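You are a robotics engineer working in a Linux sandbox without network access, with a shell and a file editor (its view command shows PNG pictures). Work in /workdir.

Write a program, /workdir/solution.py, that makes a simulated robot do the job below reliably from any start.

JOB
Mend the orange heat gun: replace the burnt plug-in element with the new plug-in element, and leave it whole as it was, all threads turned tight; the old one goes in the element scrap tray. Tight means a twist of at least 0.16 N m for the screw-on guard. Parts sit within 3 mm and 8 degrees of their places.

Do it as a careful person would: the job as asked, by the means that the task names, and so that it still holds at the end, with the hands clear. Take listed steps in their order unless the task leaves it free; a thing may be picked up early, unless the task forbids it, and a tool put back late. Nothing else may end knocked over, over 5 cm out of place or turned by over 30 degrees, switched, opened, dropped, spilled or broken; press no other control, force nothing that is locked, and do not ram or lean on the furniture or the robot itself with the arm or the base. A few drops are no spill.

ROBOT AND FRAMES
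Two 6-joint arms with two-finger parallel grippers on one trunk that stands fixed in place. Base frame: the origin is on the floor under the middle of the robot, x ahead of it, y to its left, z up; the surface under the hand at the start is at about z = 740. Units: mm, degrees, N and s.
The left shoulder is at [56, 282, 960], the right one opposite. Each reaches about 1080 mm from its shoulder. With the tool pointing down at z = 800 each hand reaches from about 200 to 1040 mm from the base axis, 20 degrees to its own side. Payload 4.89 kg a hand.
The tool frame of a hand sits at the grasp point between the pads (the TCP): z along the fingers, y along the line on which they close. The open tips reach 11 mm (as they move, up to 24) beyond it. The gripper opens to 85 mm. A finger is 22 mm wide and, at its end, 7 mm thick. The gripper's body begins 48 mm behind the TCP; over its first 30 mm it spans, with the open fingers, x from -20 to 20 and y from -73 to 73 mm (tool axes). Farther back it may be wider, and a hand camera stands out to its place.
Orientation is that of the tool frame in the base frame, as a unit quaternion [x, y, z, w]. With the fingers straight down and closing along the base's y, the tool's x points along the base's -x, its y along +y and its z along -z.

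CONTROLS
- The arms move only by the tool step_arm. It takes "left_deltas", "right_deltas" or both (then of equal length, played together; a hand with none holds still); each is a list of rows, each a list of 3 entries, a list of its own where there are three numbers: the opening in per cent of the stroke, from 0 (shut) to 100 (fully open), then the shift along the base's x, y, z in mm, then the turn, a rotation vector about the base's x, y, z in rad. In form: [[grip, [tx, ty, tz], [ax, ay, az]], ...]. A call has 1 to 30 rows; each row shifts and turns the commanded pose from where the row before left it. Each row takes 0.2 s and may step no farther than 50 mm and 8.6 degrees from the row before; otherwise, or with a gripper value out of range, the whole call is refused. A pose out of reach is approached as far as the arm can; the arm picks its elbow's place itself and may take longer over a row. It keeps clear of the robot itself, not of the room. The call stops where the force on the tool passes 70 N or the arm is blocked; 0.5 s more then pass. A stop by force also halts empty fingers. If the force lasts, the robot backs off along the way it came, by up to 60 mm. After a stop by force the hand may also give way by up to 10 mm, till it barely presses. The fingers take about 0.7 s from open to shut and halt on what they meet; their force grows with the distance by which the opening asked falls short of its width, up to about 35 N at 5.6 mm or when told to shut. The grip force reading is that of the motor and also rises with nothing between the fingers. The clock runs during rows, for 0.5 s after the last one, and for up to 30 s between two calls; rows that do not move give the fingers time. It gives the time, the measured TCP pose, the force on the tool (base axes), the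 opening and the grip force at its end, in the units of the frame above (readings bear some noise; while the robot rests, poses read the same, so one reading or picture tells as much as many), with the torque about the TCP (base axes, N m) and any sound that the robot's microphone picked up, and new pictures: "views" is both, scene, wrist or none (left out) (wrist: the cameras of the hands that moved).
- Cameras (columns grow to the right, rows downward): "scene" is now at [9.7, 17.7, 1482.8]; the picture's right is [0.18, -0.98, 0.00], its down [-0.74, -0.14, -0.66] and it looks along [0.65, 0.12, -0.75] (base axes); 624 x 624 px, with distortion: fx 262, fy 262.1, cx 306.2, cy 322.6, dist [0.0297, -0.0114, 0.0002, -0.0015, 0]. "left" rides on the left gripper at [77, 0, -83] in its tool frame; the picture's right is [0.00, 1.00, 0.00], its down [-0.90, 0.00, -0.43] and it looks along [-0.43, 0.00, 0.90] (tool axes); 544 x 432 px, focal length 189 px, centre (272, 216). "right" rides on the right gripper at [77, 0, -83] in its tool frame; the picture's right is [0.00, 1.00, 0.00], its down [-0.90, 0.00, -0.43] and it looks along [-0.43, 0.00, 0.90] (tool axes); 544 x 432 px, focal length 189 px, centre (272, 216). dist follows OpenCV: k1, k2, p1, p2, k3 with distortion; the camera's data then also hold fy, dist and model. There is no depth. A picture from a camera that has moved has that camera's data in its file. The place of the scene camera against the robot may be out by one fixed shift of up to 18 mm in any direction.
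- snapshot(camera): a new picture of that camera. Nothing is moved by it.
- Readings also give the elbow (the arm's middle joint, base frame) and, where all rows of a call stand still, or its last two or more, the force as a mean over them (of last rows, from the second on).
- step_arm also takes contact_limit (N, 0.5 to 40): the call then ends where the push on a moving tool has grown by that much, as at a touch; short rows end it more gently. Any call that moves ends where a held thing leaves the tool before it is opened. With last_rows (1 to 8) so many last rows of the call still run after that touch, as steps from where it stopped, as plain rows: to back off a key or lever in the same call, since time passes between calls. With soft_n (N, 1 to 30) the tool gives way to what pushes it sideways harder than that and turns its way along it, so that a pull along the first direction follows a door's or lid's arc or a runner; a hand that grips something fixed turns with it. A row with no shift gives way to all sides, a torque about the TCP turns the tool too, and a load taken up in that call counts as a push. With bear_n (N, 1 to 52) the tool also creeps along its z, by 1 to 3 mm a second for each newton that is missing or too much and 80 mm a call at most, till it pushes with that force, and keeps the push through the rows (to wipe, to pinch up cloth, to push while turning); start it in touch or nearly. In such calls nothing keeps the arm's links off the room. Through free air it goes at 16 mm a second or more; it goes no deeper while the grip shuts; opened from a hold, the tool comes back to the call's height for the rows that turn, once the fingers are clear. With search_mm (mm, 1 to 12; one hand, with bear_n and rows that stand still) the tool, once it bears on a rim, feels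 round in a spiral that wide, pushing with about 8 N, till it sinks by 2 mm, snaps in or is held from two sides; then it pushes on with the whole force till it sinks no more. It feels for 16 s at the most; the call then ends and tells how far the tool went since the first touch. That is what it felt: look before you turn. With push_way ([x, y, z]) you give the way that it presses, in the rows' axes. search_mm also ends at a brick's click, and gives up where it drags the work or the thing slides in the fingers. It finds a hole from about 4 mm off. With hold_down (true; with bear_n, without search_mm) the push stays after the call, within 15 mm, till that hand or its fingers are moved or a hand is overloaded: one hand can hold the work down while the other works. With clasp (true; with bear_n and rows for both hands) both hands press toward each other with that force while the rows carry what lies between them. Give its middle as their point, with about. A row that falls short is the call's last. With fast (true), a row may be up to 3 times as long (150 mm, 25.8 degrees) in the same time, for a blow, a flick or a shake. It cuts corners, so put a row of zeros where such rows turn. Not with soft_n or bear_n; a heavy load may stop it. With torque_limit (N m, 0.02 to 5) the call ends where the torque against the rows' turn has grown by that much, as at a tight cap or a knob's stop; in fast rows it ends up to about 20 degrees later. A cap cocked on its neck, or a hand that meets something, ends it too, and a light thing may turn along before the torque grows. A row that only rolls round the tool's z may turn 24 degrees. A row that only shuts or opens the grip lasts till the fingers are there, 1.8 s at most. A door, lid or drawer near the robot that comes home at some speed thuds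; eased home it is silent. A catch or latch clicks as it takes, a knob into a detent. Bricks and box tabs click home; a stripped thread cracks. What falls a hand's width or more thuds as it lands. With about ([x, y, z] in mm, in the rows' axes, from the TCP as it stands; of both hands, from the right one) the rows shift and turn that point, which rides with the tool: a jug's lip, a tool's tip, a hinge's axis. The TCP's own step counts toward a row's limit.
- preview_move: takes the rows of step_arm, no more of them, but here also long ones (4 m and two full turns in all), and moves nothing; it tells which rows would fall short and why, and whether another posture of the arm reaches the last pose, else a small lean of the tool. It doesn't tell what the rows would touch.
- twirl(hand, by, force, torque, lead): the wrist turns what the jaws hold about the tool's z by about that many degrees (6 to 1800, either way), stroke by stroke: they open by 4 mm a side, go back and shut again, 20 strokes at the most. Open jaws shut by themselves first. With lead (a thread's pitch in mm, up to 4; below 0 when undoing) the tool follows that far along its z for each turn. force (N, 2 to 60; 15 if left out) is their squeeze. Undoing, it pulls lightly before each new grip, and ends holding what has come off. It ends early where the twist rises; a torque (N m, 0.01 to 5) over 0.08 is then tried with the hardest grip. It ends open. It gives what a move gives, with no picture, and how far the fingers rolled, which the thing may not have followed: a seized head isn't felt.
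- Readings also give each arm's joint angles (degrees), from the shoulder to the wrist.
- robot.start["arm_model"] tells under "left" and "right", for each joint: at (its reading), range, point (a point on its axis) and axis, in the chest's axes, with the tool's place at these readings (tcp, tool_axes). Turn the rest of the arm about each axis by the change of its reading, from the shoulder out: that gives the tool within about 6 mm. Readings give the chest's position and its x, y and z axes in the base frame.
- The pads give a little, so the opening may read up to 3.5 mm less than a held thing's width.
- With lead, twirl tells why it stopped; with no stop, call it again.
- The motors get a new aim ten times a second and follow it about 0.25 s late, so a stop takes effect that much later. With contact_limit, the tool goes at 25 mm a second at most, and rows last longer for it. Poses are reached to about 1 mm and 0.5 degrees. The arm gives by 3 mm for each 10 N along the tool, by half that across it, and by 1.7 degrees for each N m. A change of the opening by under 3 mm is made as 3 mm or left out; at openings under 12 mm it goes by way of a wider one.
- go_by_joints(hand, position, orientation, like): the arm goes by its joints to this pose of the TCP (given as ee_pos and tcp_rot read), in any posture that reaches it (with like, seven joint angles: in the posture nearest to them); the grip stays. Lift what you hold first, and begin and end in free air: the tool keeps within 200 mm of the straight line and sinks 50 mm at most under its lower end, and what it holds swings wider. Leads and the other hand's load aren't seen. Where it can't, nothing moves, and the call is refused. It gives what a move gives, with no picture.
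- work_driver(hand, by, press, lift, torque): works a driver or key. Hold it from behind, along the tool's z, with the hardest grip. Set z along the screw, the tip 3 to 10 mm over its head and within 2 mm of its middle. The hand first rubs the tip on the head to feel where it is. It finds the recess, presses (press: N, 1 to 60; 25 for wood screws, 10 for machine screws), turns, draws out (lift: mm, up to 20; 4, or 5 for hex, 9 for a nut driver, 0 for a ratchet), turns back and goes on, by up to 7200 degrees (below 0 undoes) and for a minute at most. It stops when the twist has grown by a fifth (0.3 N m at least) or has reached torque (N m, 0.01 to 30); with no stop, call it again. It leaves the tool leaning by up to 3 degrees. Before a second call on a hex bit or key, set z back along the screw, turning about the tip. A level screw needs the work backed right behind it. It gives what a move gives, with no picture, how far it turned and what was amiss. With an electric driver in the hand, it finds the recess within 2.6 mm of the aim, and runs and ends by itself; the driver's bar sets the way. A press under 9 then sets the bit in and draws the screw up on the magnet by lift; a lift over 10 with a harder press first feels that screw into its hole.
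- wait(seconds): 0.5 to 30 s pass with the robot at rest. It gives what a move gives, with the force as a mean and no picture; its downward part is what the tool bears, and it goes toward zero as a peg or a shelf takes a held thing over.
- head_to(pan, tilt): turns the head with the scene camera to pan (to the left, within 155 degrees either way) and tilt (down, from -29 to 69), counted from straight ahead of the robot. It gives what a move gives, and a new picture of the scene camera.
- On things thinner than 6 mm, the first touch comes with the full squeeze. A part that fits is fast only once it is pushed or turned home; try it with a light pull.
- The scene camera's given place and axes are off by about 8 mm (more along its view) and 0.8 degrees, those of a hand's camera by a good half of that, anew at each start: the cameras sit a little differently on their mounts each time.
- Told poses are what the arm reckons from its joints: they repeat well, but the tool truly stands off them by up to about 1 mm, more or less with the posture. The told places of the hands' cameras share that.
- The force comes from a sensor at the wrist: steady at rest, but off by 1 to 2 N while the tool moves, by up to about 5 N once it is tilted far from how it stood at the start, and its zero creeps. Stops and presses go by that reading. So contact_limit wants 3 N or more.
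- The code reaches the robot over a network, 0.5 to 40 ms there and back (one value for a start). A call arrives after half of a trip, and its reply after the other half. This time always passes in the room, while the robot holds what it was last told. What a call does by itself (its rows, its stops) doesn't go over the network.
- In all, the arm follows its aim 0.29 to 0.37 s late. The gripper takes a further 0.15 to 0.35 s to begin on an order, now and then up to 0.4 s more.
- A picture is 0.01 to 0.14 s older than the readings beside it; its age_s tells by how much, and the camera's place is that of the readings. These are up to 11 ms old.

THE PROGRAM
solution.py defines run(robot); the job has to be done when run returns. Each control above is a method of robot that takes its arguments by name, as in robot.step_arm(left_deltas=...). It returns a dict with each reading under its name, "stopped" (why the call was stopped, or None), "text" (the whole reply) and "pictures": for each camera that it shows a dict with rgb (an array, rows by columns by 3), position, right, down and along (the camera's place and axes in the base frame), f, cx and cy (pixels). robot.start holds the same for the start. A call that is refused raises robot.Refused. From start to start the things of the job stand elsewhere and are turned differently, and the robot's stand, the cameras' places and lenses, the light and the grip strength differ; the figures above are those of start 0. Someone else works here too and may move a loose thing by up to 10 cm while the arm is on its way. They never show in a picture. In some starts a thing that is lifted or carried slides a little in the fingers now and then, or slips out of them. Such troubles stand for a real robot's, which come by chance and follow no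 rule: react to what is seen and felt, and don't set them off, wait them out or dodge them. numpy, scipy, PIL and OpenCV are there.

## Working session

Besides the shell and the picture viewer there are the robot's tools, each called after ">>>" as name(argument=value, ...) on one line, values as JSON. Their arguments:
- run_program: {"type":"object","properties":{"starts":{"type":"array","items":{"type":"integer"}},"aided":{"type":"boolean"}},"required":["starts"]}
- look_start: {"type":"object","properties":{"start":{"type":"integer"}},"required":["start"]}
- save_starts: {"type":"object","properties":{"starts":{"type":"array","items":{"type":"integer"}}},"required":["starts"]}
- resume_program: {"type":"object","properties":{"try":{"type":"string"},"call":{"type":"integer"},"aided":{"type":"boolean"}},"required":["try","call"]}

Start 0 reads:
clock: 0.0
left_ee_pos: [488.5, 274.0, 1249.4]
left_tcp_rot: [0.002, 1.0, 0.0, 0.0]
left_wrist_force: [0.0, 0.1, -0.1]
left_torque: [-0.02, 0.0, 0.0]
left_width: 85.0
left_grip_force: 0.2
left_joint angles: [1.5, -6.0, 0.0, 79.8, 73.8, 90.0, 1.4]
left_elbow: [15.9, 414.0, 1383.0]
right_ee_pos: [537.3, -160.1, 1159.2]
right_tcp_rot: [0.001, 1.0, 0.0, 0.0]
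right_wrist_force: [0.2, -0.3, 0.0]
right_torque: [0.04, 0.03, 0.0]
right_width: 85.0
right_grip_force: 0.0
right_joint angles: [14.3, 4.7, 0.0, 82.7, 87.4, 90.0, 14.3]
right_elbow: [91.9, -405.3, 1383.9]
chest position: [-0.1, 0.1, 959.9]
chest axes: [[1.0, -0.0004, 0.0], [0.0004, 1.0, 0.0], [0.0, 0.0, 1.0]]
head pan, tilt: [10.5, 48.5]
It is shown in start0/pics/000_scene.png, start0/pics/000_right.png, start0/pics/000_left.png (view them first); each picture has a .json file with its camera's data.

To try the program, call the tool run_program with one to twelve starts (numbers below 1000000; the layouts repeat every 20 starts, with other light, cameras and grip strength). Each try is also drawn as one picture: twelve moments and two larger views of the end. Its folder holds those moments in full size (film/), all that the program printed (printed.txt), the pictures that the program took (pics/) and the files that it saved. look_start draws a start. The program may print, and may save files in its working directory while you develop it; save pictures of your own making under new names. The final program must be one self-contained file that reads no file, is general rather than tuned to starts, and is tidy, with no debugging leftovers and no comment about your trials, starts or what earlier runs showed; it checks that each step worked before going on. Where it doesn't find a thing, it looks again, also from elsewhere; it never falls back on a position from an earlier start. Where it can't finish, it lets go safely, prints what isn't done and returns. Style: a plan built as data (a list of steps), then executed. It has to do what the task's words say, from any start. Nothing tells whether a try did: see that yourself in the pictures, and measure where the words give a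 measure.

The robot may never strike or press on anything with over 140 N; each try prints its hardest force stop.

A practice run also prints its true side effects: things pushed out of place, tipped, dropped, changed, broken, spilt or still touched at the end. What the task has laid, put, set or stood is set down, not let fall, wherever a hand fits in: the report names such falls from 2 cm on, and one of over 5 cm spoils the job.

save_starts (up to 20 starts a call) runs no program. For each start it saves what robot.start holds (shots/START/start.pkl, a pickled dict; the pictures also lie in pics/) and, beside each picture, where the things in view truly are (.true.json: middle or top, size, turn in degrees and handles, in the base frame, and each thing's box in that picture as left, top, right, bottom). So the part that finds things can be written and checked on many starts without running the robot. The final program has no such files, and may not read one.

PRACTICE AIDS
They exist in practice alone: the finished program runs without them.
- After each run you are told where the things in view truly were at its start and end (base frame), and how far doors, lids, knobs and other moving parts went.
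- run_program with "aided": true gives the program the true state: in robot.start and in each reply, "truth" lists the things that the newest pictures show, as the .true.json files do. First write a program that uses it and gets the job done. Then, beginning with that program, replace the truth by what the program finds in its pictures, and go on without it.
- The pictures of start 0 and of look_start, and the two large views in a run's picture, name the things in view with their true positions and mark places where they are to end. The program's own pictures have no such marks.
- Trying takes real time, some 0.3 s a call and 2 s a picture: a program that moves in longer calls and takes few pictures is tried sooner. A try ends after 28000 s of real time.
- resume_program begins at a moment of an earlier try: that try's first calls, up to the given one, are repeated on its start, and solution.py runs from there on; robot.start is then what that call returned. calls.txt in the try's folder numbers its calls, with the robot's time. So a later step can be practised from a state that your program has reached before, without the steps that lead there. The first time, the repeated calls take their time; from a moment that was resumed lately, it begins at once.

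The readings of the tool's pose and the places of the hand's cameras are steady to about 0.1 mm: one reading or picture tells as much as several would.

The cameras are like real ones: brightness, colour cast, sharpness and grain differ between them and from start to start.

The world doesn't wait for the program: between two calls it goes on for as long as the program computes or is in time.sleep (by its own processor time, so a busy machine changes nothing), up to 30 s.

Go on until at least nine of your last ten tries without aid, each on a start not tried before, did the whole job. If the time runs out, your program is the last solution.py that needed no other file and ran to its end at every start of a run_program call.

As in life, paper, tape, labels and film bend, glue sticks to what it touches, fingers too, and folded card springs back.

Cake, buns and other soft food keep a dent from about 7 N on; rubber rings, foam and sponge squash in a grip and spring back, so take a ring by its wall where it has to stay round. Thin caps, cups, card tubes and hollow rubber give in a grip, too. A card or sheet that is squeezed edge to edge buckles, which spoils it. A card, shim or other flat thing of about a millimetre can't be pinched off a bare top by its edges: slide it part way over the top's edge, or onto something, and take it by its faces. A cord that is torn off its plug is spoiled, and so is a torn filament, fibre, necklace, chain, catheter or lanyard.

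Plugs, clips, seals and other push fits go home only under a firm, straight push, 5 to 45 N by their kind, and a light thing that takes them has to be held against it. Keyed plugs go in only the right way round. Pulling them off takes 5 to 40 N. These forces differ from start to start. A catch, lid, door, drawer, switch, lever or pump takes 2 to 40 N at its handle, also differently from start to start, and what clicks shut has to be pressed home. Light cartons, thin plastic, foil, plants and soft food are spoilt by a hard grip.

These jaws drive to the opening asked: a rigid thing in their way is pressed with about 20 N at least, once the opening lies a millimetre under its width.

```bash
cd /workdir; ls -laR . | head -50; cat start0/pics/*.json; nproc; free -g; python3 -c "import cv2, scipy, numpy; print(cv2.__version__, scipy.__version__, numpy.__version__)"; pip list 2>/dev/null
```

```text
.:
total 16
drwxr-xr-x  4 agent agent 4096 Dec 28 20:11 .
drwxr-xr-x 22 root  root  4096 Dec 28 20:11 ..
drwxr-xr-x  2 agent agent 4096 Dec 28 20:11 pics
drwxr-xr-x  3 agent agent 4096 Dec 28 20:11 start0

./pics:
total 8
drwxr-xr-x 2 agent agent 4096 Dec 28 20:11 .
drwxr-xr-x 4 agent agent 4096 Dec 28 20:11 ..

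./start0:
total 12
drwxr-xr-x 3 agent agent 4096 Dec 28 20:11 .
drwxr-xr-x 4 agent agent 4096 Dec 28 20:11 ..
drwxr-xr-x 2 agent agent 4096 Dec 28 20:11 pics

./start0/pics:
total 1108
drwxr-xr-x 2 agent agent   4096 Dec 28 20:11 .
drwxr-xr-x 3 agent agent   4096 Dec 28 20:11 ..
-rw-r--r-- 1 agent agent    192 Jan  1  1970 000_left.json
-rw-r--r-- 1 agent agent 321083 Jan  1  1970 000_left.png
-rw-r--r-- 1 agent agent    195 Jan  1  1970 000_right.json
-rw-r--r-- 1 agent agent 286217 Jan  1  1970 000_right.png
-rw-r--r-- 1 agent agent    272 Jan  1  1970 000_scene.json
-rw-r--r-- 1 agent agent 500706 Jan  1  1970 000_scene.png
{"position": [411.2, 274.7, 1331.3], "right": [0.0043, 1.0, -0.0], "down": [0.9025, -0.0039, 0.4306], "along": [0.4306, -0.0019, -0.9025], "f": 188.8, "cx": 272.0, "cy": 216.0, "age_s": 0.044}{"position": [461.5, -160.9, 1242.3], "right": [0.0022, 1.0, 0.0003], "down": [0.9022, -0.0021, 0.4315], "along": [0.4315, -0.0007, -0.9022], "f": 188.8, "cx": 272.0, "cy": 216.0, "age_s": 0.035}{"position": [9.7, 17.7, 1482.8], "right": [0.1815, -0.9834, 0.0], "down": [-0.7363, -0.1359, -0.6629], "along": [0.6518, 0.1203, -0.7487], "f": 262.0, "cx": 306.2, "cy": 322.6, "fy": 262.1, "dist": [0.0297, -0.0114, 0.0002, -0.0015, 0], "model": "radial", "age_s": 0.034}2
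               total        used        free      shared  buff/cache   available
Mem:               3           0           3           0           0           3
Swap:              0           0           0
4.12.0 1.16.1 2.3.5
```

View /workdir/start0/pics/000_scene.png

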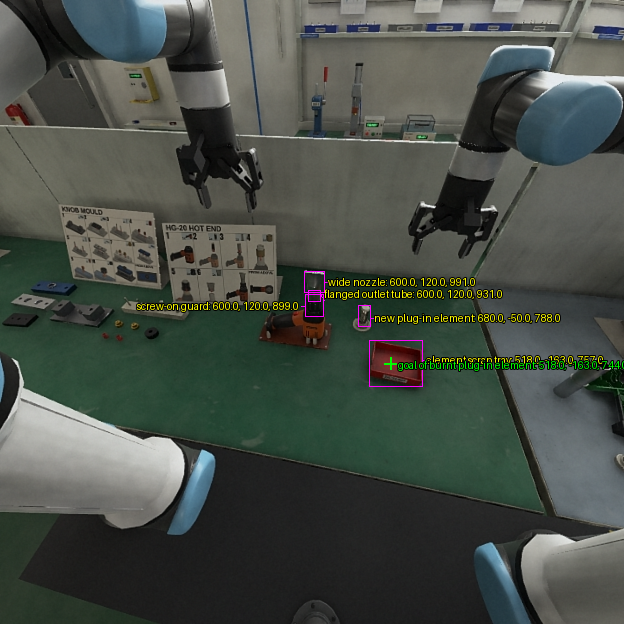

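View /workdir/start0/pics/000_right.png

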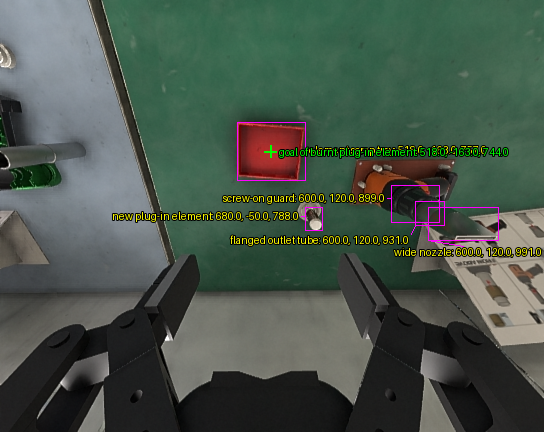

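View /workdir/start0/pics/000_left.png

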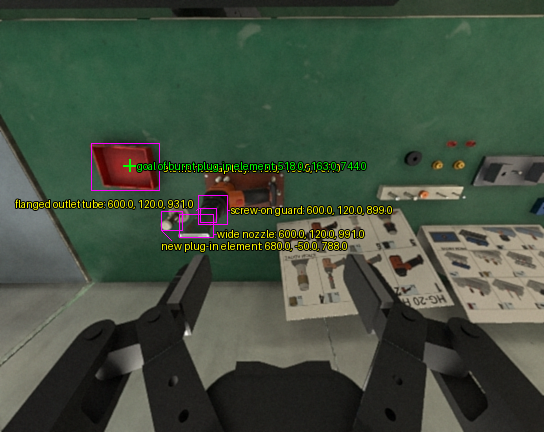

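>>> save_starts(starts=[0,1,2,3,4,5,6,7,8,9,10,11,12,13,14,15,16,17,18,19])

```text
shots/0: start.pkl, pics/000_scene.true.json, pics/000_right.true.json, pics/000_left.true.json
shots/1: start.pkl, pics/000_scene.true.json, pics/000_right.true.json, pics/000_left.true.json
shots/2: start.pkl, pics/000_scene.true.json, pics/000_right.true.json, pics/000_left.true.json
shots/3: start.pkl, pics/000_scene.true.json, pics/000_right.true.json, pics/000_left.true.json
shots/4: start.pkl, pics/000_scene.true.json, pics/000_right.true.json, pics/000_left.true.json
shots/5: start.pkl, pics/000_scene.true.json, pics/000_right.true.json, pics/000_left.true.json
shots/6: start.pkl, pics/000_scene.true.json, pics/000_right.true.json, pics/000_left.true.json
shots/7: start.pkl, pics/000_scene.true.json, pics/000_right.true.json, pics/000_left.true.json
shots/8: start.pkl, pics/000_scene.true.json, pics/000_right.true.json, pics/000_left.true.json
shots/9: start.pkl, pics/000_scene.true.json, pics/000_right.true.json, pics/000_left.true.json
shots/10: start.pkl, pics/000_scene.true.json, pics/000_right.true.json, pics/000_left.true.json
shots/11: start.pkl, pics/000_scene.true.json, pics/000_right.true.json, pics/000_left.true.json
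shots/12: start.pkl, pics/000_scene.true.json, pics/000_right.true.json, pics/000_left.true.json
shots/13: start.pkl, pics/000_scene.true.json, pics/000_right.true.json, pics/000_left.true.json
shots/14: start.pkl, pics/000_scene.true.json, pics/000_right.true.json, pics/000_left.true.json
shots/15: start.pkl, pics/000_scene.true.json, pics/000_right.true.json, pics/000_left.true.json
shots/16: start.pkl, pics/000_scene.true.json, pics/000_right.true.json, pics/000_left.true.json
shots/17: start.pkl, pics/000_scene.true.json, pics/000_right.true.json, pics/000_left.true.json
shots/18: start.pkl, pics/000_scene.true.json, pics/000_right.true.json, pics/000_left.true.json
shots/19: start.pkl, pics/000_scene.true.json, pics/000_right.true.json, pics/000_left.true.json
```

```bash
cd /workdir; ls shots/0 shots/0/pics; cat shots/0/pics/*.true.json; echo; python3 -c "
import pickle
s=pickle.load(open('shots/0/start.pkl','rb'))
for k,v in s.items():
    if k=='pictures':
        for c,p in v.items(): print(c,{a:(b if a!='rgb' else b.shape) for a,b in p.items()})
    else: print(k,':',v)
"
```

```text
shots/0:
pics
start.pkl

shots/0/pics:
000_left.json
000_left.png
000_left.true.json
000_right.json
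000_right.png
000_right.true.json
000_scene.json
000_scene.png
000_scene.true.json
{"time_s": 0.0, "things": [{"name": "flanged outlet tube", "centre": [600.0, 120.0, 931.0], "size": [48.0, 48.0, 98.0], "yaw": -90.0, "tilt": 0, "foot_top_z": [882.0, 980.0], "box": [200, 208, 216, 222]}, {"name": "new plug-in element", "centre": [680.0, -50.0, 788.0], "size": [31.0, 31.0, 90.0], "yaw": -90.0, "tilt": 0, "foot_top_z": [743.0, 833.0], "box": [161, 211, 182, 230]}, {"name": "screw-on guard", "centre": [600.0, 120.0, 899.0], "size": [62.0, 62.0, 55.0], "yaw": -90.0, "tilt": 0, "foot_top_z": [872.0, 927.0], "box": [198, 195, 227, 224]}, {"name": "wide nozzle", "centre": [600.0, 120.0, 991.0], "size": [56.0, 41.0, 58.0], "yaw": -90.0, "tilt": 0, "foot_top_z": [962.0, 1020.0], "box": [179, 214, 213, 237]}, {"name": "element scrap tray", "top": [518.0, -163.0, 744.0], "size": [138.0, 108.0], "yaw": -95.0}, {"name": "element scrap tray", "centre": [518.0, -163.0, 757.0], "size": [150.0, 120.0, 35.0], "yaw": -95.0, "tilt": 0, "foot_top_z": [740.0, 775.0], "box": [91, 143, 159, 190]}]}{"time_s": 0.0, "things": [{"name": "flanged outlet tube", "centre": [600.0, 120.0, 931.0], "size": [48.0, 48.0, 98.0], "yaw": -90.0, "tilt": 0, "foot_top_z": [882.0, 980.0], "box": [415, 201, 444, 225]}, {"name": "new plug-in element", "centre": [680.0, -50.0, 788.0], "size": [31.0, 31.0, 90.0], "yaw": -90.0, "tilt": 0, "foot_top_z": [743.0, 833.0], "box": [305, 207, 322, 230]}, {"name": "screw-on guard", "centre": [600.0, 120.0, 899.0], "size": [62.0, 62.0, 55.0], "yaw": -90.0, "tilt": 0, "foot_top_z": [872.0, 927.0], "box": [391, 185, 439, 222]}, {"name": "wide nozzle", "centre": [600.0, 120.0, 991.0], "size": [56.0, 41.0, 58.0], "yaw": -90.0, "tilt": 0, "foot_top_z": [962.0, 1020.0], "box": [428, 207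, 498, 240]}, {"name": "element scrap tray", "top": [518.0, -163.0, 744.0], "size": [138.0, 108.0], "yaw": -95.0}, {"name": "element scrap tray", "centre": [518.0, -163.0, 757.0], "size": [150.0, 120.0, 35.0], "yaw": -95.0, "tilt": 0, "foot_top_z": [740.0, 775.0], "box": [237, 122, 305, 180]}]}{"time_s": 0.0, "things": [{"name": "flanged outlet tube", "centre": [600.0, 120.0, 931.0], "size": [48.0, 48.0, 98.0], "yaw": -90.0, "tilt": 0, "foot_top_z": [882.0, 980.0], "box": [308, 290, 320, 301]}, {"name": "new plug-in element", "centre": [680.0, -50.0, 788.0], "size": [31.0, 31.0, 90.0], "yaw": -90.0, "tilt": 0, "foot_top_z": [743.0, 833.0], "box": [358, 305, 370, 326]}, {"name": "screw-on guard", "centre": [600.0, 120.0, 899.0], "size": [62.0, 62.0, 55.0], "yaw": -90.0, "tilt": 0, "foot_top_z": [872.0, 927.0], "box": [305, 294, 323, 316]}, {"name": "wide nozzle", "centre": [600.0, 120.0, 991.0], "size": [56.0, 41.0, 58.0], "yaw": -90.0, "tilt": 0, "foot_top_z": [962.0, 1020.0], "box": [304, 271, 324, 292]}, {"name": "element scrap tray", "top": [518.0, -163.0, 744.0], "size": [138.0, 108.0], "yaw": -95.0}, {"name": "element scrap tray", "centre": [518.0, -163.0, 757.0], "size": [150.0, 120.0, 35.0], "yaw": -95.0, "tilt": 0, "foot_top_z": [740.0, 775.0], "box": [369, 340, 422, 386]}]}
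stopped : None
text : clock: 0.0
left_ee_pos: [488.5, 274.0, 1249.4]
left_tcp_rot: [0.002, 1.0, 0.0, 0.0]
left_wrist_force: [0.0, 0.1, -0.1]
left_torque: [-0.02, 0.0, 0.0]
left_width: 85.0
left_grip_force: 0.2
left_joint angles: [1.5, -6.0, 0.0, 79.8, 73.8, 90.0, 1.4]
left_elbow: [15.9, 414.0, 1383.0]
right_ee_pos: [537.3, -160.1, 1159.2]
right_tcp_rot: [0.001, 1.0, 0.0, 0.0]
right_wrist_force: [0.2, -0.3, 0.0]
right_torque: [0.04, 0.03, 0.0]
right_width: 85.0
right_grip_force: 0.0
right_joint angles: [14.3, 4.7, 0.0, 82.7, 87.4, 90.0, 14.3]
right_elbow: [91.9, -405.3, 1383.9]
chest position: [-0.1, 0.1, 959.9]
chest axes: [[1.0, -0.0004, 0.0], [0.0004, 1.0, 0.0], [0.0, 0.0, 1.0]]
head pan, tilt: [10.5, 48.5]
clock : 0.0
left_ee_pos : [488.5, 274.0, 1249.4]
left_tcp_rot : [0.002, 1.0, 0.0, 0.0]
left_wrist_force : [0.0, 0.1, -0.1]
left_torque : [-0.02, 0.0, 0.0]
left_width : 85.0
left_grip_force : 0.2
left_joint angles : [1.5, -6.0, 0.0, 79.8, 73.8, 90.0, 1.4]
left_elbow : [15.9, 414.0, 1383.0]
right_ee_pos : [537.3, -160.1, 1159.2]
right_tcp_rot : [0.001, 1.0, 0.0, 0.0]
right_wrist_force : [0.2, -0.3, 0.0]
right_torque : [0.04, 0.03, 0.0]
right_width : 85.0
right_grip_force : 0.0
right_joint angles : [14.3, 4.7, 0.0, 82.7, 87.4, 90.0, 14.3]
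right_elbow : [91.9, -405.3, 1383.9]
chest position : [-0.1, 0.1, 959.9]
chest axes : [[1.0, -0.0004, 0.0], [0.0004, 1.0, 0.0], [0.0, 0.0, 1.0]]
head pan, tilt : [10.5, 48.5]
scene {'position': array([   9.7,   17.7, 1482.8]), 'right': array([ 0.1815, -0.9834,  0.    ]), 'down': array([-0.7363, -0.1359, -0.6629]), 'along': array([ 0.6518,  0.1203, -0.7487]), 'f': 262.0, 'cx': 306.2, 'cy': 322.6, 'fy': 262.1, 'dist': array([ 0.0297, -0.0114,  0.0002, -0.0015,  0.    ]), 'model': 'radial', 'age_s': 0.034, 'rgb': (624, 624, 3)}
right {'position': array([ 461.5, -160.9, 1242.3]), 'right': array([2.2e-03, 1.0e+00, 3.0e-04]), 'down': array([ 0.9022, -0.0021,  0.4315]), 'along': array([ 4.315e-01, -7.000e-04, -9.022e-01]), 'f': 188.8, 'cx': 272.0, 'cy': 216.0, 'age_s': 0.035, 'rgb': (432, 544, 3)}
left {'position': array([ 411.2,  274.7, 1331.3]), 'right': array([ 0.0043,  1.    , -0.    ]), 'down': array([ 0.9025, -0.0039,  0.4306]), 'along': array([ 0.4306, -0.0019, -0.9025]), 'f': 188.8, 'cx': 272.0, 'cy': 216.0, 'age_s': 0.044, 'rgb': (432, 544, 3)}
arm_model : {'left': {'at': [1.55, -5.98, 0.01, 79.85, 73.84, 89.99, 1.4], 'range': [[-170.0, 170.0], [-95.0, 112.0], [0.0, 0.0], [2.0, 164.0], [-66.0, 273.0], [-170.0, 170.0], [-175.0, 175.0]], 'point': [[60.0, 420.0, 0.0], [56.3, 282.1, 0.0], [56.3, 282.1, 0.0], [15.5, 414.2, 422.7], [392.0, 404.0, 531.6], [388.5, 277.1, 531.6], [488.5, 274.4, 431.6]], 'axis': [[0.0, 0.0, -1.0], [0.027, 0.9996, 0.0], [0.0, 0.0, 0.0], [0.027, 0.9996, 0.0], [-0.027, -0.9996, 0.0], [0.9996, -0.027, -0.0004], [0.0004, 0.0001, 1.0]], 'slides': [False, False, False, False, False, False, False], 'tcp': [488.4, 274.3, 289.5], 'tool_axes': [[-1.0, 0.0026, 0.0004], [0.0026, 1.0, -0.0001], [-0.0004, -0.0001, -1.0]]}, 'right': {'at': [14.31, 4.73, 0.0, 82.68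, 87.45, 89.99, 14.35], 'range': [[-170.0, 170.0], [-95.0, 112.0], [0.0, 0.0], [2.0, 164.0], [-66.0, 273.0], [-170.0, 170.0], [-175.0, 175.0]], 'point': [[60.0, -420.0, 0.0], [25.9, -286.3, 0.0], [25.9, -286.3, 0.0], [92.2, -404.6, 423.6], [471.7, -307.8, 441.2], [440.3, -184.7, 441.2], [537.2, -160.0, 341.3]], 'axis': [[0.0, 0.0, 1.0], [-0.2471, 0.969, 0.0], [0.0, 0.0, 0.0], [-0.2471, 0.969, 0.0], [0.2471, -0.969, 0.0], [-0.969, -0.2471, -0.0006], [0.0006, 0.0003, -1.0]], 'slides': [False, False, False, False, False, False, False], 'tcp': [537.3, -159.9, 199.3], 'tool_axes': [[-1.0, 0.0006, -0.0006], [0.0006, 1.0, 0.0003], [0.0006, 0.0003, -1.0]]}}
```

```bash
cd /workdir; python3 -c "
import json,pickle
for i in range(20):
    s=pickle.load(open(f'shots/{i}/start.pkl','rb'))
    print(i, s['left_ee_pos'], s['right_ee_pos'], s.get('head pan, tilt'), s['chest position'])
    t=json.load(open(f'shots/{i}/pics/000_scene.true.json'))
    t=t if isinstance(t,list) else t.get('things',t)
    for o in t: print('    ',o)
"
```

```text
0 [488.5, 274.0, 1249.4] [537.3, -160.1, 1159.2] [10.5, 48.5] [-0.1, 0.1, 959.9]
     {'name': 'flanged outlet tube', 'centre': [600.0, 120.0, 931.0], 'size': [48.0, 48.0, 98.0], 'yaw': -90.0, 'tilt': 0, 'foot_top_z': [882.0, 980.0], 'box': [308, 290, 320, 301]}
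     {'name': 'new plug-in element', 'centre': [680.0, -50.0, 788.0], 'size': [31.0, 31.0, 90.0], 'yaw': -90.0, 'tilt': 0, 'foot_top_z': [743.0, 833.0], 'box': [358, 305, 370, 326]}
     {'name': 'screw-on guard', 'centre': [600.0, 120.0, 899.0], 'size': [62.0, 62.0, 55.0], 'yaw': -90.0, 'tilt': 0, 'foot_top_z': [872.0, 927.0], 'box': [305, 294, 323, 316]}
     {'name': 'wide nozzle', 'centre': [600.0, 120.0, 991.0], 'size': [56.0, 41.0, 58.0], 'yaw': -90.0, 'tilt': 0, 'foot_top_z': [962.0, 1020.0], 'box': [304, 271, 324, 292]}
     {'name': 'element scrap tray', 'top': [518.0, -163.0, 744.0], 'size': [138.0, 108.0], 'yaw': -95.0}
     {'name': 'element scrap tray', 'centre': [518.0, -163.0, 757.0], 'size': [150.0, 120.0, 35.0], 'yaw': -95.0, 'tilt': 0, 'foot_top_z': [740.0, 775.0], 'box': [369, 340, 422, 386]}
1 [508.6, 351.8, 1240.6] [382.7, -65.3, 1202.9] [-1.1, 50.8] [0.2, -0.0, 960.1]
     {'name': 'flanged outlet tube', 'centre': [600.0, 120.0, 931.0], 'size': [48.0, 48.0, 98.0], 'yaw': -90.0, 'tilt': 0, 'foot_top_z': [882.0, 980.0], 'box': [239, 273, 255, 288]}
     {'name': 'new plug-in element', 'centre': [680.0, -50.0, 788.0], 'size': [31.0, 31.0, 90.0], 'yaw': -90.0, 'tilt': 0, 'foot_top_z': [743.0, 833.0], 'box': [309, 283, 320, 309]}
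     {'name': 'screw-on guard', 'centre': [600.0, 120.0, 899.0], 'size': [62.0, 62.0, 55.0], 'yaw': -90.0, 'tilt': 0, 'foot_top_z': [872.0, 927.0], 'box': [237, 277, 263, 307]}
     {'name': 'wide nozzle', 'centre': [600.0, 120.0, 991.0], 'size': [56.0, 41.0, 58.0], 'yaw': -90.0, 'tilt': 0, 'foot_top_z': [962.0, 1020.0], 'box': [229, 250, 254, 277]}
     {'name': 'element scrap tray', 'top': [462.0, 47.0, 744.0], 'size': [138.0, 108.0], 'yaw': 106.0}
2 [416.5, 226.5, 1263.7] [571.9, -225.3, 1171.0] [8.9, 53.3] [0.1, 0.2, 960.2]
     {'name': 'flanged outlet tube', 'centre': [600.0, 120.0, 931.0], 'size': [48.0, 48.0, 98.0], 'yaw': -90.0, 'tilt': 0, 'foot_top_z': [882.0, 980.0], 'box': [293, 261, 305, 272]}
     {'name': 'new plug-in element', 'centre': [680.0, -50.0, 788.0], 'size': [31.0, 31.0, 90.0], 'yaw': -90.0, 'tilt': 0, 'foot_top_z': [743.0, 833.0], 'box': [344, 275, 355, 296]}
     {'name': 'screw-on guard', 'centre': [600.0, 120.0, 899.0], 'size': [62.0, 62.0, 55.0], 'yaw': -90.0, 'tilt': 0, 'foot_top_z': [872.0, 927.0], 'box': [291, 265, 310, 287]}
     {'name': 'wide nozzle', 'centre': [600.0, 120.0, 991.0], 'size': [56.0, 41.0, 58.0], 'yaw': -90.0, 'tilt': 0, 'foot_top_z': [962.0, 1020.0], 'box': [289, 240, 309, 263]}
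     {'name': 'element scrap tray', 'top': [515.0, -209.0, 744.0], 'size': [138.0, 108.0], 'yaw': -98.0}
     {'name': 'element scrap tray', 'centre': [515.0, -209.0, 757.0], 'size': [150.0, 120.0, 35.0], 'yaw': -98.0, 'tilt': 0, 'foot_top_z': [740.0, 775.0], 'box': [368, 312, 420, 356]}
3 [437.9, 348.9, 1256.0] [384.0, -56.8, 1240.5] [8.5, 54.2] [-0.1, 0.1, 959.9]
     {'name': 'flanged outlet tube', 'centre': [600.0, 170.0, 931.0], 'size': [48.0, 48.0, 98.0], 'yaw': -90.0, 'tilt': 0, 'foot_top_z': [882.0, 980.0], 'box': [271, 240, 286, 254]}
     {'name': 'new plug-in element', 'centre': [680.0, 0.0, 788.0], 'size': [31.0, 31.0, 90.0], 'yaw': -90.0, 'tilt': 0, 'foot_top_z': [743.0, 833.0], 'box': [337, 258, 351, 284]}
     {'name': 'screw-on guard', 'centre': [600.0, 170.0, 899.0], 'size': [62.0, 62.0, 55.0], 'yaw': -90.0, 'tilt': 0, 'foot_top_z': [872.0, 927.0], 'box': [268, 245, 292, 273]}
     {'name': 'wide nozzle', 'centre': [600.0, 170.0, 991.0], 'size': [56.0, 41.0, 58.0], 'yaw': -90.0, 'tilt': 0, 'foot_top_z': [962.0, 1020.0], 'box': [263, 215, 288, 244]}
     {'name': 'element scrap tray', 'top': [514.0, -15.0, 744.0], 'size': [138.0, 108.0], 'yaw': -77.0}
4 [505.4, 242.3, 1231.0] [567.6, -243.6, 1176.8] [-9.4, 50.9] [-0.0, -0.1, 959.9]
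     {'name': 'flanged outlet tube', 'centre': [600.0, 70.0, 931.0], 'size': [48.0, 48.0, 98.0], 'yaw': -90.0, 'tilt': 0, 'foot_top_z': [882.0, 980.0], 'box': [233, 278, 249, 291]}
     {'name': 'new plug-in element', 'centre': [680.0, -100.0, 788.0], 'size': [31.0, 31.0, 90.0], 'yaw': -90.0, 'tilt': 0, 'foot_top_z': [743.0, 833.0], 'box': [296, 282, 305, 305]}
     {'name': 'screw-on guard', 'centre': [600.0, 70.0, 899.0], 'size': [62.0, 62.0, 55.0], 'yaw': -90.0, 'tilt': 0, 'foot_top_z': [872.0, 927.0], 'box': [232, 281, 256, 308]}
     {'name': 'wide nozzle', 'centre': [600.0, 70.0, 991.0], 'size': [56.0, 41.0, 58.0], 'yaw': -90.0, 'tilt': 0, 'foot_top_z': [962.0, 1020.0], 'box': [224, 257, 247, 282]}
     {'name': 'element scrap tray', 'top': [566.0, -277.0, 744.0], 'size': [138.0, 108.0], 'yaw': -120.0}
     {'name': 'element scrap tray', 'centre': [566.0, -277.0, 757.0], 'size': [150.0, 120.0, 35.0], 'yaw': -120.0, 'tilt': 0, 'foot_top_z': [740.0, 775.0], 'box': [332, 298, 388, 345]}
5 [450.8, 332.3, 1228.8] [465.3, -93.6, 1159.0] [10.4, 45.3] [0.0, 0.0, 959.9]
     {'name': 'flanged outlet tube', 'centre': [600.0, 220.0, 931.0], 'size': [48.0, 48.0, 98.0], 'yaw': -90.0, 'tilt': 0, 'foot_top_z': [882.0, 980.0], 'box': [264, 300, 279, 313]}
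     {'name': 'new plug-in element', 'centre': [680.0, 50.0, 788.0], 'size': [31.0, 31.0, 90.0], 'yaw': -90.0, 'tilt': 0, 'foot_top_z': [743.0, 833.0], 'box': [329, 318, 340, 341]}
     {'name': 'screw-on guard', 'centre': [600.0, 220.0, 899.0], 'size': [62.0, 62.0, 55.0], 'yaw': -90.0, 'tilt': 0, 'foot_top_z': [872.0, 927.0], 'box': [263, 305, 285, 331]}
     {'name': 'wide nozzle', 'centre': [600.0, 220.0, 991.0], 'size': [56.0, 41.0, 58.0], 'yaw': -90.0, 'tilt': 0, 'foot_top_z': [962.0, 1020.0], 'box': [258, 279, 280, 304]}
     {'name': 'element scrap tray', 'top': [504.0, 18.0, 744.0], 'size': [138.0, 108.0], 'yaw': -84.0}
     {'name': 'element scrap tray', 'centre': [504.0, 18.0, 757.0], 'size': [150.0, 120.0, 35.0], 'yaw': -84.0, 'tilt': 0, 'foot_top_z': [740.0, 775.0], 'box': [310, 362, 368, 408]}
6 [536.2, 322.5, 1175.3] [383.9, -50.9, 1201.5] [2.0, 52.8] [-0.0, 0.1, 960.0]
     {'name': 'flanged outlet tube', 'centre': [650.0, 170.0, 931.0], 'size': [48.0, 48.0, 98.0], 'yaw': -90.0, 'tilt': 0, 'foot_top_z': [882.0, 980.0], 'box': [238, 235, 255, 249]}
     {'name': 'new plug-in element', 'centre': [730.0, 0.0, 788.0], 'size': [31.0, 31.0, 90.0], 'yaw': -90.0, 'tilt': 0, 'foot_top_z': [743.0, 833.0], 'box': [309, 251, 320, 277]}
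     {'name': 'screw-on guard', 'centre': [650.0, 170.0, 899.0], 'size': [62.0, 62.0, 55.0], 'yaw': -90.0, 'tilt': 0, 'foot_top_z': [872.0, 927.0], 'box': [238, 240, 262, 269]}
     {'name': 'wide nozzle', 'centre': [650.0, 170.0, 991.0], 'size': [56.0, 41.0, 58.0], 'yaw': -90.0, 'tilt': 0, 'foot_top_z': [962.0, 1020.0], 'box': [229, 211, 254, 239]}
     {'name': 'element scrap tray', 'top': [553.0, -8.0, 744.0], 'size': [138.0, 108.0], 'yaw': -55.0}
     {'name': 'stripped gun body', 'centre': [650.0, 235.0, 815.0], 'size': [202.0, 72.0, 134.0], 'yaw': -90.0, 'tilt': 0, 'foot_top_z': [748.0, 882.0], 'box': [192, 257, 268, 300]}
7 [519.5, 210.1, 1208.6] [370.7, -115.2, 1245.7] [-4.5, 42.5] [0.1, 0.2, 960.0]
     {'name': 'flanged outlet tube', 'centre': [600.0, 70.0, 931.0], 'size': [48.0, 48.0, 98.0], 'yaw': -90.0, 'tilt': 0, 'foot_top_z': [882.0, 980.0], 'box': [254, 320, 268, 332]}
     {'name': 'new plug-in element', 'centre': [680.0, -100.0, 788.0], 'size': [31.0, 31.0, 90.0], 'yaw': -90.0, 'tilt': 0, 'foot_top_z': [743.0, 833.0], 'box': [315, 326, 326, 350]}
     {'name': 'screw-on guard', 'centre': [600.0, 70.0, 899.0], 'size': [62.0, 62.0, 55.0], 'yaw': -90.0, 'tilt': 0, 'foot_top_z': [872.0, 927.0], 'box': [252, 323, 275, 350]}
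     {'name': 'wide nozzle', 'centre': [600.0, 70.0, 991.0], 'size': [56.0, 41.0, 58.0], 'yaw': -90.0, 'tilt': 0, 'foot_top_z': [962.0, 1020.0], 'box': [246, 299, 269, 323]}
     {'name': 'element scrap tray', 'top': [563.0, -222.0, 744.0], 'size': [138.0, 108.0], 'yaw': -67.0}
     {'name': 'stripped gun body', 'centre': [600.0, 135.0, 815.0], 'size': [202.0, 72.0, 134.0], 'yaw': -90.0, 'tilt': 0, 'foot_top_z': [748.0, 882.0], 'box': [207, 338, 279, 381]}
8 [487.3, 354.4, 1263.6] [459.0, -117.0, 1221.8] [7.8, 51.1] [-0.1, -0.2, 959.9]
     {'name': 'flanged outlet tube', 'centre': [650.0, 170.0, 931.0], 'size': [48.0, 48.0, 98.0], 'yaw': -90.0, 'tilt': 0, 'foot_top_z': [882.0, 980.0], 'box': [272, 239, 287, 253]}
     {'name': 'new plug-in element', 'centre': [730.0, 0.0, 788.0], 'size': [31.0, 31.0, 90.0], 'yaw': -90.0, 'tilt': 0, 'foot_top_z': [743.0, 833.0], 'box': [340, 257, 352, 284]}
     {'name': 'screw-on guard', 'centre': [650.0, 170.0, 899.0], 'size': [62.0, 62.0, 55.0], 'yaw': -90.0, 'tilt': 0, 'foot_top_z': [872.0, 927.0], 'box': [269, 244, 294, 272]}
     {'name': 'wide nozzle', 'centre': [650.0, 170.0, 991.0], 'size': [56.0, 41.0, 58.0], 'yaw': -90.0, 'tilt': 0, 'foot_top_z': [962.0, 1020.0], 'box': [265, 213, 290, 241]}
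     {'name': 'element scrap tray', 'top': [573.0, -167.0, 744.0], 'size': [138.0, 108.0], 'yaw': -83.0}
9 [515.2, 220.5, 1178.6] [380.5, -78.5, 1248.2] [4.0, 40.5] [-0.0, 0.1, 959.8]
     {'name': 'flanged outlet tube', 'centre': [650.0, 120.0, 931.0], 'size': [48.0, 48.0, 98.0], 'yaw': -90.0, 'tilt': 0, 'foot_top_z': [882.0, 980.0], 'box': [275, 320, 288, 331]}
     {'name': 'new plug-in element', 'centre': [730.0, -50.0, 788.0], 'size': [31.0, 31.0, 90.0], 'yaw': -90.0, 'tilt': 0, 'foot_top_z': [743.0, 833.0], 'box': [330, 332, 341, 355]}
     {'name': 'screw-on guard', 'centre': [650.0, 120.0, 899.0], 'size': [62.0, 62.0, 55.0], 'yaw': -90.0, 'tilt': 0, 'foot_top_z': [872.0, 927.0], 'box': [272, 323, 292, 347]}
     {'name': 'wide nozzle', 'centre': [650.0, 120.0, 991.0], 'size': [56.0, 41.0, 58.0], 'yaw': -90.0, 'tilt': 0, 'foot_top_z': [962.0, 1020.0], 'box': [270, 300, 291, 322]}
     {'name': 'element scrap tray', 'top': [558.0, -157.0, 744.0], 'size': [138.0, 108.0], 'yaw': -61.0}
     {'name': 'stripped gun body', 'centre': [650.0, 185.0, 815.0], 'size': [202.0, 72.0, 134.0], 'yaw': -90.0, 'tilt': 0, 'foot_top_z': [748.0, 882.0], 'box': [230, 337, 295, 375]}
10 [448.3, 155.1, 1244.9] [435.5, -187.5, 1236.3] [-8.9, 45.1] [0.2, -0.1, 960.1]
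     {'name': 'flanged outlet tube', 'centre': [650.0, 70.0, 931.0], 'size': [48.0, 48.0, 98.0], 'yaw': -90.0, 'tilt': 0, 'foot_top_z': [882.0, 980.0], 'box': [245, 307, 258, 318]}
     {'name': 'new plug-in element', 'centre': [730.0, -100.0, 788.0], 'size': [31.0, 31.0, 90.0], 'yaw': -90.0, 'tilt': 0, 'foot_top_z': [743.0, 833.0], 'box': [298, 312, 306, 332]}
     {'name': 'screw-on guard', 'centre': [650.0, 70.0, 899.0], 'size': [62.0, 62.0, 55.0], 'yaw': -90.0, 'tilt': 0, 'foot_top_z': [872.0, 927.0], 'box': [244, 311, 264, 334]}
     {'name': 'wide nozzle', 'centre': [650.0, 70.0, 991.0], 'size': [56.0, 41.0, 58.0], 'yaw': -90.0, 'tilt': 0, 'foot_top_z': [962.0, 1020.0], 'box': [237, 289, 257, 311]}
     {'name': 'element scrap tray', 'top': [635.0, -240.0, 744.0], 'size': [138.0, 108.0], 'yaw': -117.0}
11 [547.1, 379.0, 1184.8] [452.9, -139.8, 1228.2] [-6.4, 48.8] [0.1, -0.1, 960.0]
     {'name': 'flanged outlet tube', 'centre': [600.0, 120.0, 931.0], 'size': [48.0, 48.0, 98.0], 'yaw': -90.0, 'tilt': 0, 'foot_top_z': [882.0, 980.0], 'box': [221, 286, 236, 299]}
     {'name': 'new plug-in element', 'centre': [680.0, -50.0, 788.0], 'size': [31.0, 31.0, 90.0], 'yaw': -90.0, 'tilt': 0, 'foot_top_z': [743.0, 833.0], 'box': [285, 292, 295, 314]}
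     {'name': 'screw-on guard', 'centre': [600.0, 120.0, 899.0], 'size': [62.0, 62.0, 55.0], 'yaw': -90.0, 'tilt': 0, 'foot_top_z': [872.0, 927.0], 'box': [220, 290, 244, 316]}
     {'name': 'wide nozzle', 'centre': [600.0, 120.0, 991.0], 'size': [56.0, 41.0, 58.0], 'yaw': -90.0, 'tilt': 0, 'foot_top_z': [962.0, 1020.0], 'box': [210, 266, 235, 290]}
     {'name': 'element scrap tray', 'top': [480.0, -143.0, 744.0], 'size': [138.0, 108.0], 'yaw': -96.0}
     {'name': 'stripped gun body', 'centre': [600.0, 185.0, 815.0], 'size': [202.0, 72.0, 134.0], 'yaw': -90.0, 'tilt': 0, 'foot_top_z': [748.0, 882.0], 'box': [181, 304, 251, 347]}
12 [497.7, 257.3, 1214.3] [538.9, -154.8, 1171.9] [-9.6, 42.7] [-0.1, 0.1, 960.1]
     {'name': 'flanged outlet tube', 'centre': [650.0, 70.0, 931.0], 'size': [48.0, 48.0, 98.0], 'yaw': -90.0, 'tilt': 0, 'foot_top_z': [882.0, 980.0], 'box': [241, 315, 254, 326]}
     {'name': 'new plug-in element', 'centre': [730.0, -100.0, 788.0], 'size': [31.0, 31.0, 90.0], 'yaw': -90.0, 'tilt': 0, 'foot_top_z': [743.0, 833.0], 'box': [295, 319, 304, 339]}
     {'name': 'screw-on guard', 'centre': [650.0, 70.0, 899.0], 'size': [62.0, 62.0, 55.0], 'yaw': -90.0, 'tilt': 0, 'foot_top_z': [872.0, 927.0], 'box': [240, 317, 260, 341]}
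     {'name': 'wide nozzle', 'centre': [650.0, 70.0, 991.0], 'size': [56.0, 41.0, 58.0], 'yaw': -90.0, 'tilt': 0, 'foot_top_z': [962.0, 1020.0], 'box': [233, 296, 253, 317]}
     {'name': 'element scrap tray', 'top': [604.0, -249.0, 744.0], 'size': [138.0, 108.0], 'yaw': -80.0}
     {'name': 'element scrap tray', 'centre': [604.0, -249.0, 757.0], 'size': [150.0, 120.0, 35.0], 'yaw': -80.0, 'tilt': 0, 'foot_top_z': [740.0, 775.0], 'box': [320, 335, 373, 377]}
13 [505.0, 439.4, 1199.5] [463.3, -99.5, 1186.8] [5.2, 58.1] [-0.1, 0.0, 959.9]
     {'name': 'flanged outlet tube', 'centre': [600.0, 220.0, 931.0], 'size': [48.0, 48.0, 98.0], 'yaw': -90.0, 'tilt': 0, 'foot_top_z': [882.0, 980.0], 'box': [241, 219, 257, 233]}
     {'name': 'new plug-in element', 'centre': [680.0, 50.0, 788.0], 'size': [31.0, 31.0, 90.0], 'yaw': -90.0, 'tilt': 0, 'foot_top_z': [743.0, 833.0], 'box': [309, 236, 319, 261]}
     {'name': 'screw-on guard', 'centre': [600.0, 220.0, 899.0], 'size': [62.0, 62.0, 55.0], 'yaw': -90.0, 'tilt': 0, 'foot_top_z': [872.0, 927.0], 'box': [240, 224, 264, 252]}
     {'name': 'wide nozzle', 'centre': [600.0, 220.0, 991.0], 'size': [56.0, 41.0, 58.0], 'yaw': -90.0, 'tilt': 0, 'foot_top_z': [962.0, 1020.0], 'box': [231, 196, 255, 223]}
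     {'name': 'element scrap tray', 'top': [470.0, -87.0, 744.0], 'size': [138.0, 108.0], 'yaw': -122.0}
     {'name': 'element scrap tray', 'centre': [470.0, -87.0, 757.0], 'size': [150.0, 120.0, 35.0], 'yaw': -122.0, 'tilt': 0, 'foot_top_z': [740.0, 775.0], 'box': [323, 284, 391, 344]}
     {'name': 'stripped gun body', 'centre': [600.0, 285.0, 815.0], 'size': [202.0, 72.0, 134.0], 'yaw': -90.0, 'tilt': 0, 'foot_top_z': [748.0, 882.0], 'box': [201, 240, 270, 281]}
14 [507.1, 238.9, 1213.5] [438.3, -181.5, 1241.1] [-10.7, 58.9] [-0.1, -0.1, 960.1]
     {'name': 'flanged outlet tube', 'centre': [600.0, 70.0, 931.0], 'size': [48.0, 48.0, 98.0], 'yaw': -90.0, 'tilt': 0, 'foot_top_z': [882.0, 980.0], 'box': [216, 224, 234, 238]}
     {'name': 'new plug-in element', 'centre': [680.0, -100.0, 788.0], 'size': [31.0, 31.0, 90.0], 'yaw': -90.0, 'tilt': 0, 'foot_top_z': [743.0, 833.0], 'box': [283, 230, 293, 256]}
     {'name': 'screw-on guard', 'centre': [600.0, 70.0, 899.0], 'size': [62.0, 62.0, 55.0], 'yaw': -90.0, 'tilt': 0, 'foot_top_z': [872.0, 927.0], 'box': [216, 228, 242, 258]}
     {'name': 'wide nozzle', 'centre': [600.0, 70.0, 991.0], 'size': [56.0, 41.0, 58.0], 'yaw': -90.0, 'tilt': 0, 'foot_top_z': [962.0, 1020.0], 'box': [205, 199, 231, 227]}
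     {'name': 'element scrap tray', 'top': [462.0, -228.0, 744.0], 'size': [138.0, 108.0], 'yaw': -121.0}
     {'name': 'stripped gun body', 'centre': [600.0, 135.0, 815.0], 'size': [202.0, 72.0, 134.0], 'yaw': -90.0, 'tilt': 0, 'foot_top_z': [748.0, 882.0], 'box': [176, 245, 250, 294]}
15 [439.1, 178.4, 1250.9] [529.3, -184.0, 1164.1] [-3.2, 56.8] [0.0, 0.1, 959.9]
     {'name': 'flanged outlet tube', 'centre': [650.0, 70.0, 931.0], 'size': [48.0, 48.0, 98.0], 'yaw': -90.0, 'tilt': 0, 'foot_top_z': [882.0, 980.0], 'box': [257, 222, 272, 236]}
     {'name': 'new plug-in element', 'centre': [730.0, -100.0, 788.0], 'size': [31.0, 31.0, 90.0], 'yaw': -90.0, 'tilt': 0, 'foot_top_z': [743.0, 833.0], 'box': [315, 234, 325, 257]}
     {'name': 'screw-on guard', 'centre': [650.0, 70.0, 899.0], 'size': [62.0, 62.0, 55.0], 'yaw': -90.0, 'tilt': 0, 'foot_top_z': [872.0, 927.0], 'box': [256, 227, 278, 254]}
     {'name': 'wide nozzle', 'centre': [650.0, 70.0, 991.0], 'size': [56.0, 41.0, 58.0], 'yaw': -90.0, 'tilt': 0, 'foot_top_z': [962.0, 1020.0], 'box': [250, 200, 272, 226]}
     {'name': 'element scrap tray', 'top': [518.0, -130.0, 744.0], 'size': [138.0, 108.0], 'yaw': -116.0}
     {'name': 'element scrap tray', 'centre': [518.0, -130.0, 757.0], 'size': [150.0, 120.0, 35.0], 'yaw': -116.0, 'tilt': 0, 'foot_top_z': [740.0, 775.0], 'box': [306, 276, 364, 324]}
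16 [452.8, 330.6, 1243.6] [452.8, -141.9, 1242.2] [10.6, 45.7] [0.1, 0.1, 960.1]
     {'name': 'flanged outlet tube', 'centre': [700.0, 170.0, 931.0], 'size': [48.0, 48.0, 98.0], 'yaw': -90.0, 'tilt': 0, 'foot_top_z': [882.0, 980.0], 'box': [295, 281, 307, 291]}
     {'name': 'new plug-in element', 'centre': [780.0, 0.0, 788.0], 'size': [31.0, 31.0, 90.0], 'yaw': -90.0, 'tilt': 0, 'foot_top_z': [743.0, 833.0], 'box': [346, 297, 356, 319]}
     {'name': 'screw-on guard', 'centre': [700.0, 170.0, 899.0], 'size': [62.0, 62.0, 55.0], 'yaw': -90.0, 'tilt': 0, 'foot_top_z': [872.0, 927.0], 'box': [292, 285, 311, 307]}
     {'name': 'wide nozzle', 'centre': [700.0, 170.0, 991.0], 'size': [56.0, 41.0, 58.0], 'yaw': -90.0, 'tilt': 0, 'foot_top_z': [962.0, 1020.0], 'box': [292, 260, 310, 282]}
     {'name': 'element scrap tray', 'top': [614.0, -12.0, 744.0], 'size': [138.0, 108.0], 'yaw': 90.0}
17 [433.9, 192.3, 1242.9] [368.4, -121.7, 1264.3] [-7.8, 49.6] [0.1, 0.0, 960.0]
     {'name': 'flanged outlet tube', 'centre': [650.0, 70.0, 931.0], 'size': [48.0, 48.0, 98.0], 'yaw': -90.0, 'tilt': 0, 'foot_top_z': [882.0, 980.0], 'box': [231, 264, 247, 277]}
     {'name': 'new plug-in element', 'centre': [730.0, -100.0, 788.0], 'size': [31.0, 31.0, 90.0], 'yaw': -90.0, 'tilt': 0, 'foot_top_z': [743.0, 833.0], 'box': [297, 272, 307, 296]}
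     {'name': 'screw-on guard', 'centre': [650.0, 70.0, 899.0], 'size': [62.0, 62.0, 55.0], 'yaw': -90.0, 'tilt': 0, 'foot_top_z': [872.0, 927.0], 'box': [230, 268, 254, 296]}
     {'name': 'wide nozzle', 'centre': [650.0, 70.0, 991.0], 'size': [56.0, 41.0, 58.0], 'yaw': -90.0, 'tilt': 0, 'foot_top_z': [962.0, 1020.0], 'box': [221, 241, 246, 267]}
     {'name': 'element scrap tray', 'top': [617.0, -122.0, 744.0], 'size': [138.0, 108.0], 'yaw': -72.0}
18 [489.4, 272.6, 1251.5] [461.1, -111.9, 1206.6] [-2.4, 55.1] [0.1, 0.0, 959.9]
     {'name': 'flanged outlet tube', 'centre': [650.0, 120.0, 931.0], 'size': [48.0, 48.0, 98.0], 'yaw': -90.0, 'tilt': 0, 'foot_top_z': [882.0, 980.0], 'box': [247, 247, 260, 259]}
     {'name': 'new plug-in element', 'centre': [730.0, -50.0, 788.0], 'size': [31.0, 31.0, 90.0], 'yaw': -90.0, 'tilt': 0, 'foot_top_z': [743.0, 833.0], 'box': [304, 256, 312, 279]}
     {'name': 'screw-on guard', 'centre': [650.0, 120.0, 899.0], 'size': [62.0, 62.0, 55.0], 'yaw': -90.0, 'tilt': 0, 'foot_top_z': [872.0, 927.0], 'box': [246, 252, 267, 275]}
     {'name': 'wide nozzle', 'centre': [650.0, 120.0, 991.0], 'size': [56.0, 41.0, 58.0], 'yaw': -90.0, 'tilt': 0, 'foot_top_z': [962.0, 1020.0], 'box': [239, 228, 259, 250]}
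     {'name': 'element scrap tray', 'top': [573.0, -171.0, 744.0], 'size': [138.0, 108.0], 'yaw': -77.0}
19 [531.8, 313.8, 1157.3] [440.7, -175.0, 1243.1] [-7.1, 48.9] [0.2, 0.1, 960.0]
     {'name': 'flanged outlet tube', 'centre': [600.0, 120.0, 931.0], 'size': [48.0, 48.0, 98.0], 'yaw': -90.0, 'tilt': 0, 'foot_top_z': [882.0, 980.0], 'box': [229, 292, 243, 303]}
     {'name': 'new plug-in element', 'centre': [680.0, -50.0, 788.0], 'size': [31.0, 31.0, 90.0], 'yaw': -90.0, 'tilt': 0, 'foot_top_z': [743.0, 833.0], 'box': [288, 297, 297, 318]}
     {'name': 'screw-on guard', 'centre': [600.0, 120.0, 899.0], 'size': [62.0, 62.0, 55.0], 'yaw': -90.0, 'tilt': 0, 'foot_top_z': [872.0, 927.0], 'box': [228, 295, 250, 319]}
     {'name': 'wide nozzle', 'centre': [600.0, 120.0, 991.0], 'size': [56.0, 41.0, 58.0], 'yaw': -90.0, 'tilt': 0, 'foot_top_z': [962.0, 1020.0], 'box': [219, 272, 242, 295]}
     {'name': 'element scrap tray', 'top': [600.0, -211.0, 744.0], 'size': [138.0, 108.0], 'yaw': -95.0}
     {'name': 'stripped gun body', 'centre': [600.0, 185.0, 815.0], 'size': [202.0, 72.0, 134.0], 'yaw': -90.0, 'tilt': 0, 'foot_top_z': [748.0, 882.0], 'box': [191, 307, 256, 347]}
     {'name': 'hot end leaflet', 'centre': [797.0, 280.0, 873.0], 'size': [420.0, 193.0, 265.0], 'yaw': -91.0, 'tilt': 0, 'foot_top_z': [740.0, 1005.0], 'box': [119, 229, 261, 323]}
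```

```bash
cd /workdir; python3 -c "
import cv2,numpy as np,json
ims=[]
for i in range(20):
    im=cv2.imread(f'shots/{i}/pics/000_scene.png')
    t=json.load(open(f'shots/{i}/pics/000_scene.true.json'))['things']
    b=[o for o in t if o['name']=='screw-on guard'][0]['box']
    cx,cy=(b[0]+b[2])//2,(b[1]+b[3])//2
    c=im[cy-100:cy+120,cx-200:cx+200].copy()
    cv2.putText(c,str(i),(5,20),0,0.7,(0,255,255),2)
    ims.append(c)
M=np.vstack([np.hstack(ims[r*4:r*4+4]) for r in range(5)])
cv2.imwrite('pics/m_scene.png',M)
im=cv2.imread('shots/0/pics/000_scene.png')
cv2.imwrite('pics/z0.png',cv2.resize(im[200:400,150:440],None,fx=4.5,fy=4.5,interpolation=cv2.INTER_CUBIC))
"
```

```text
(no output)
```

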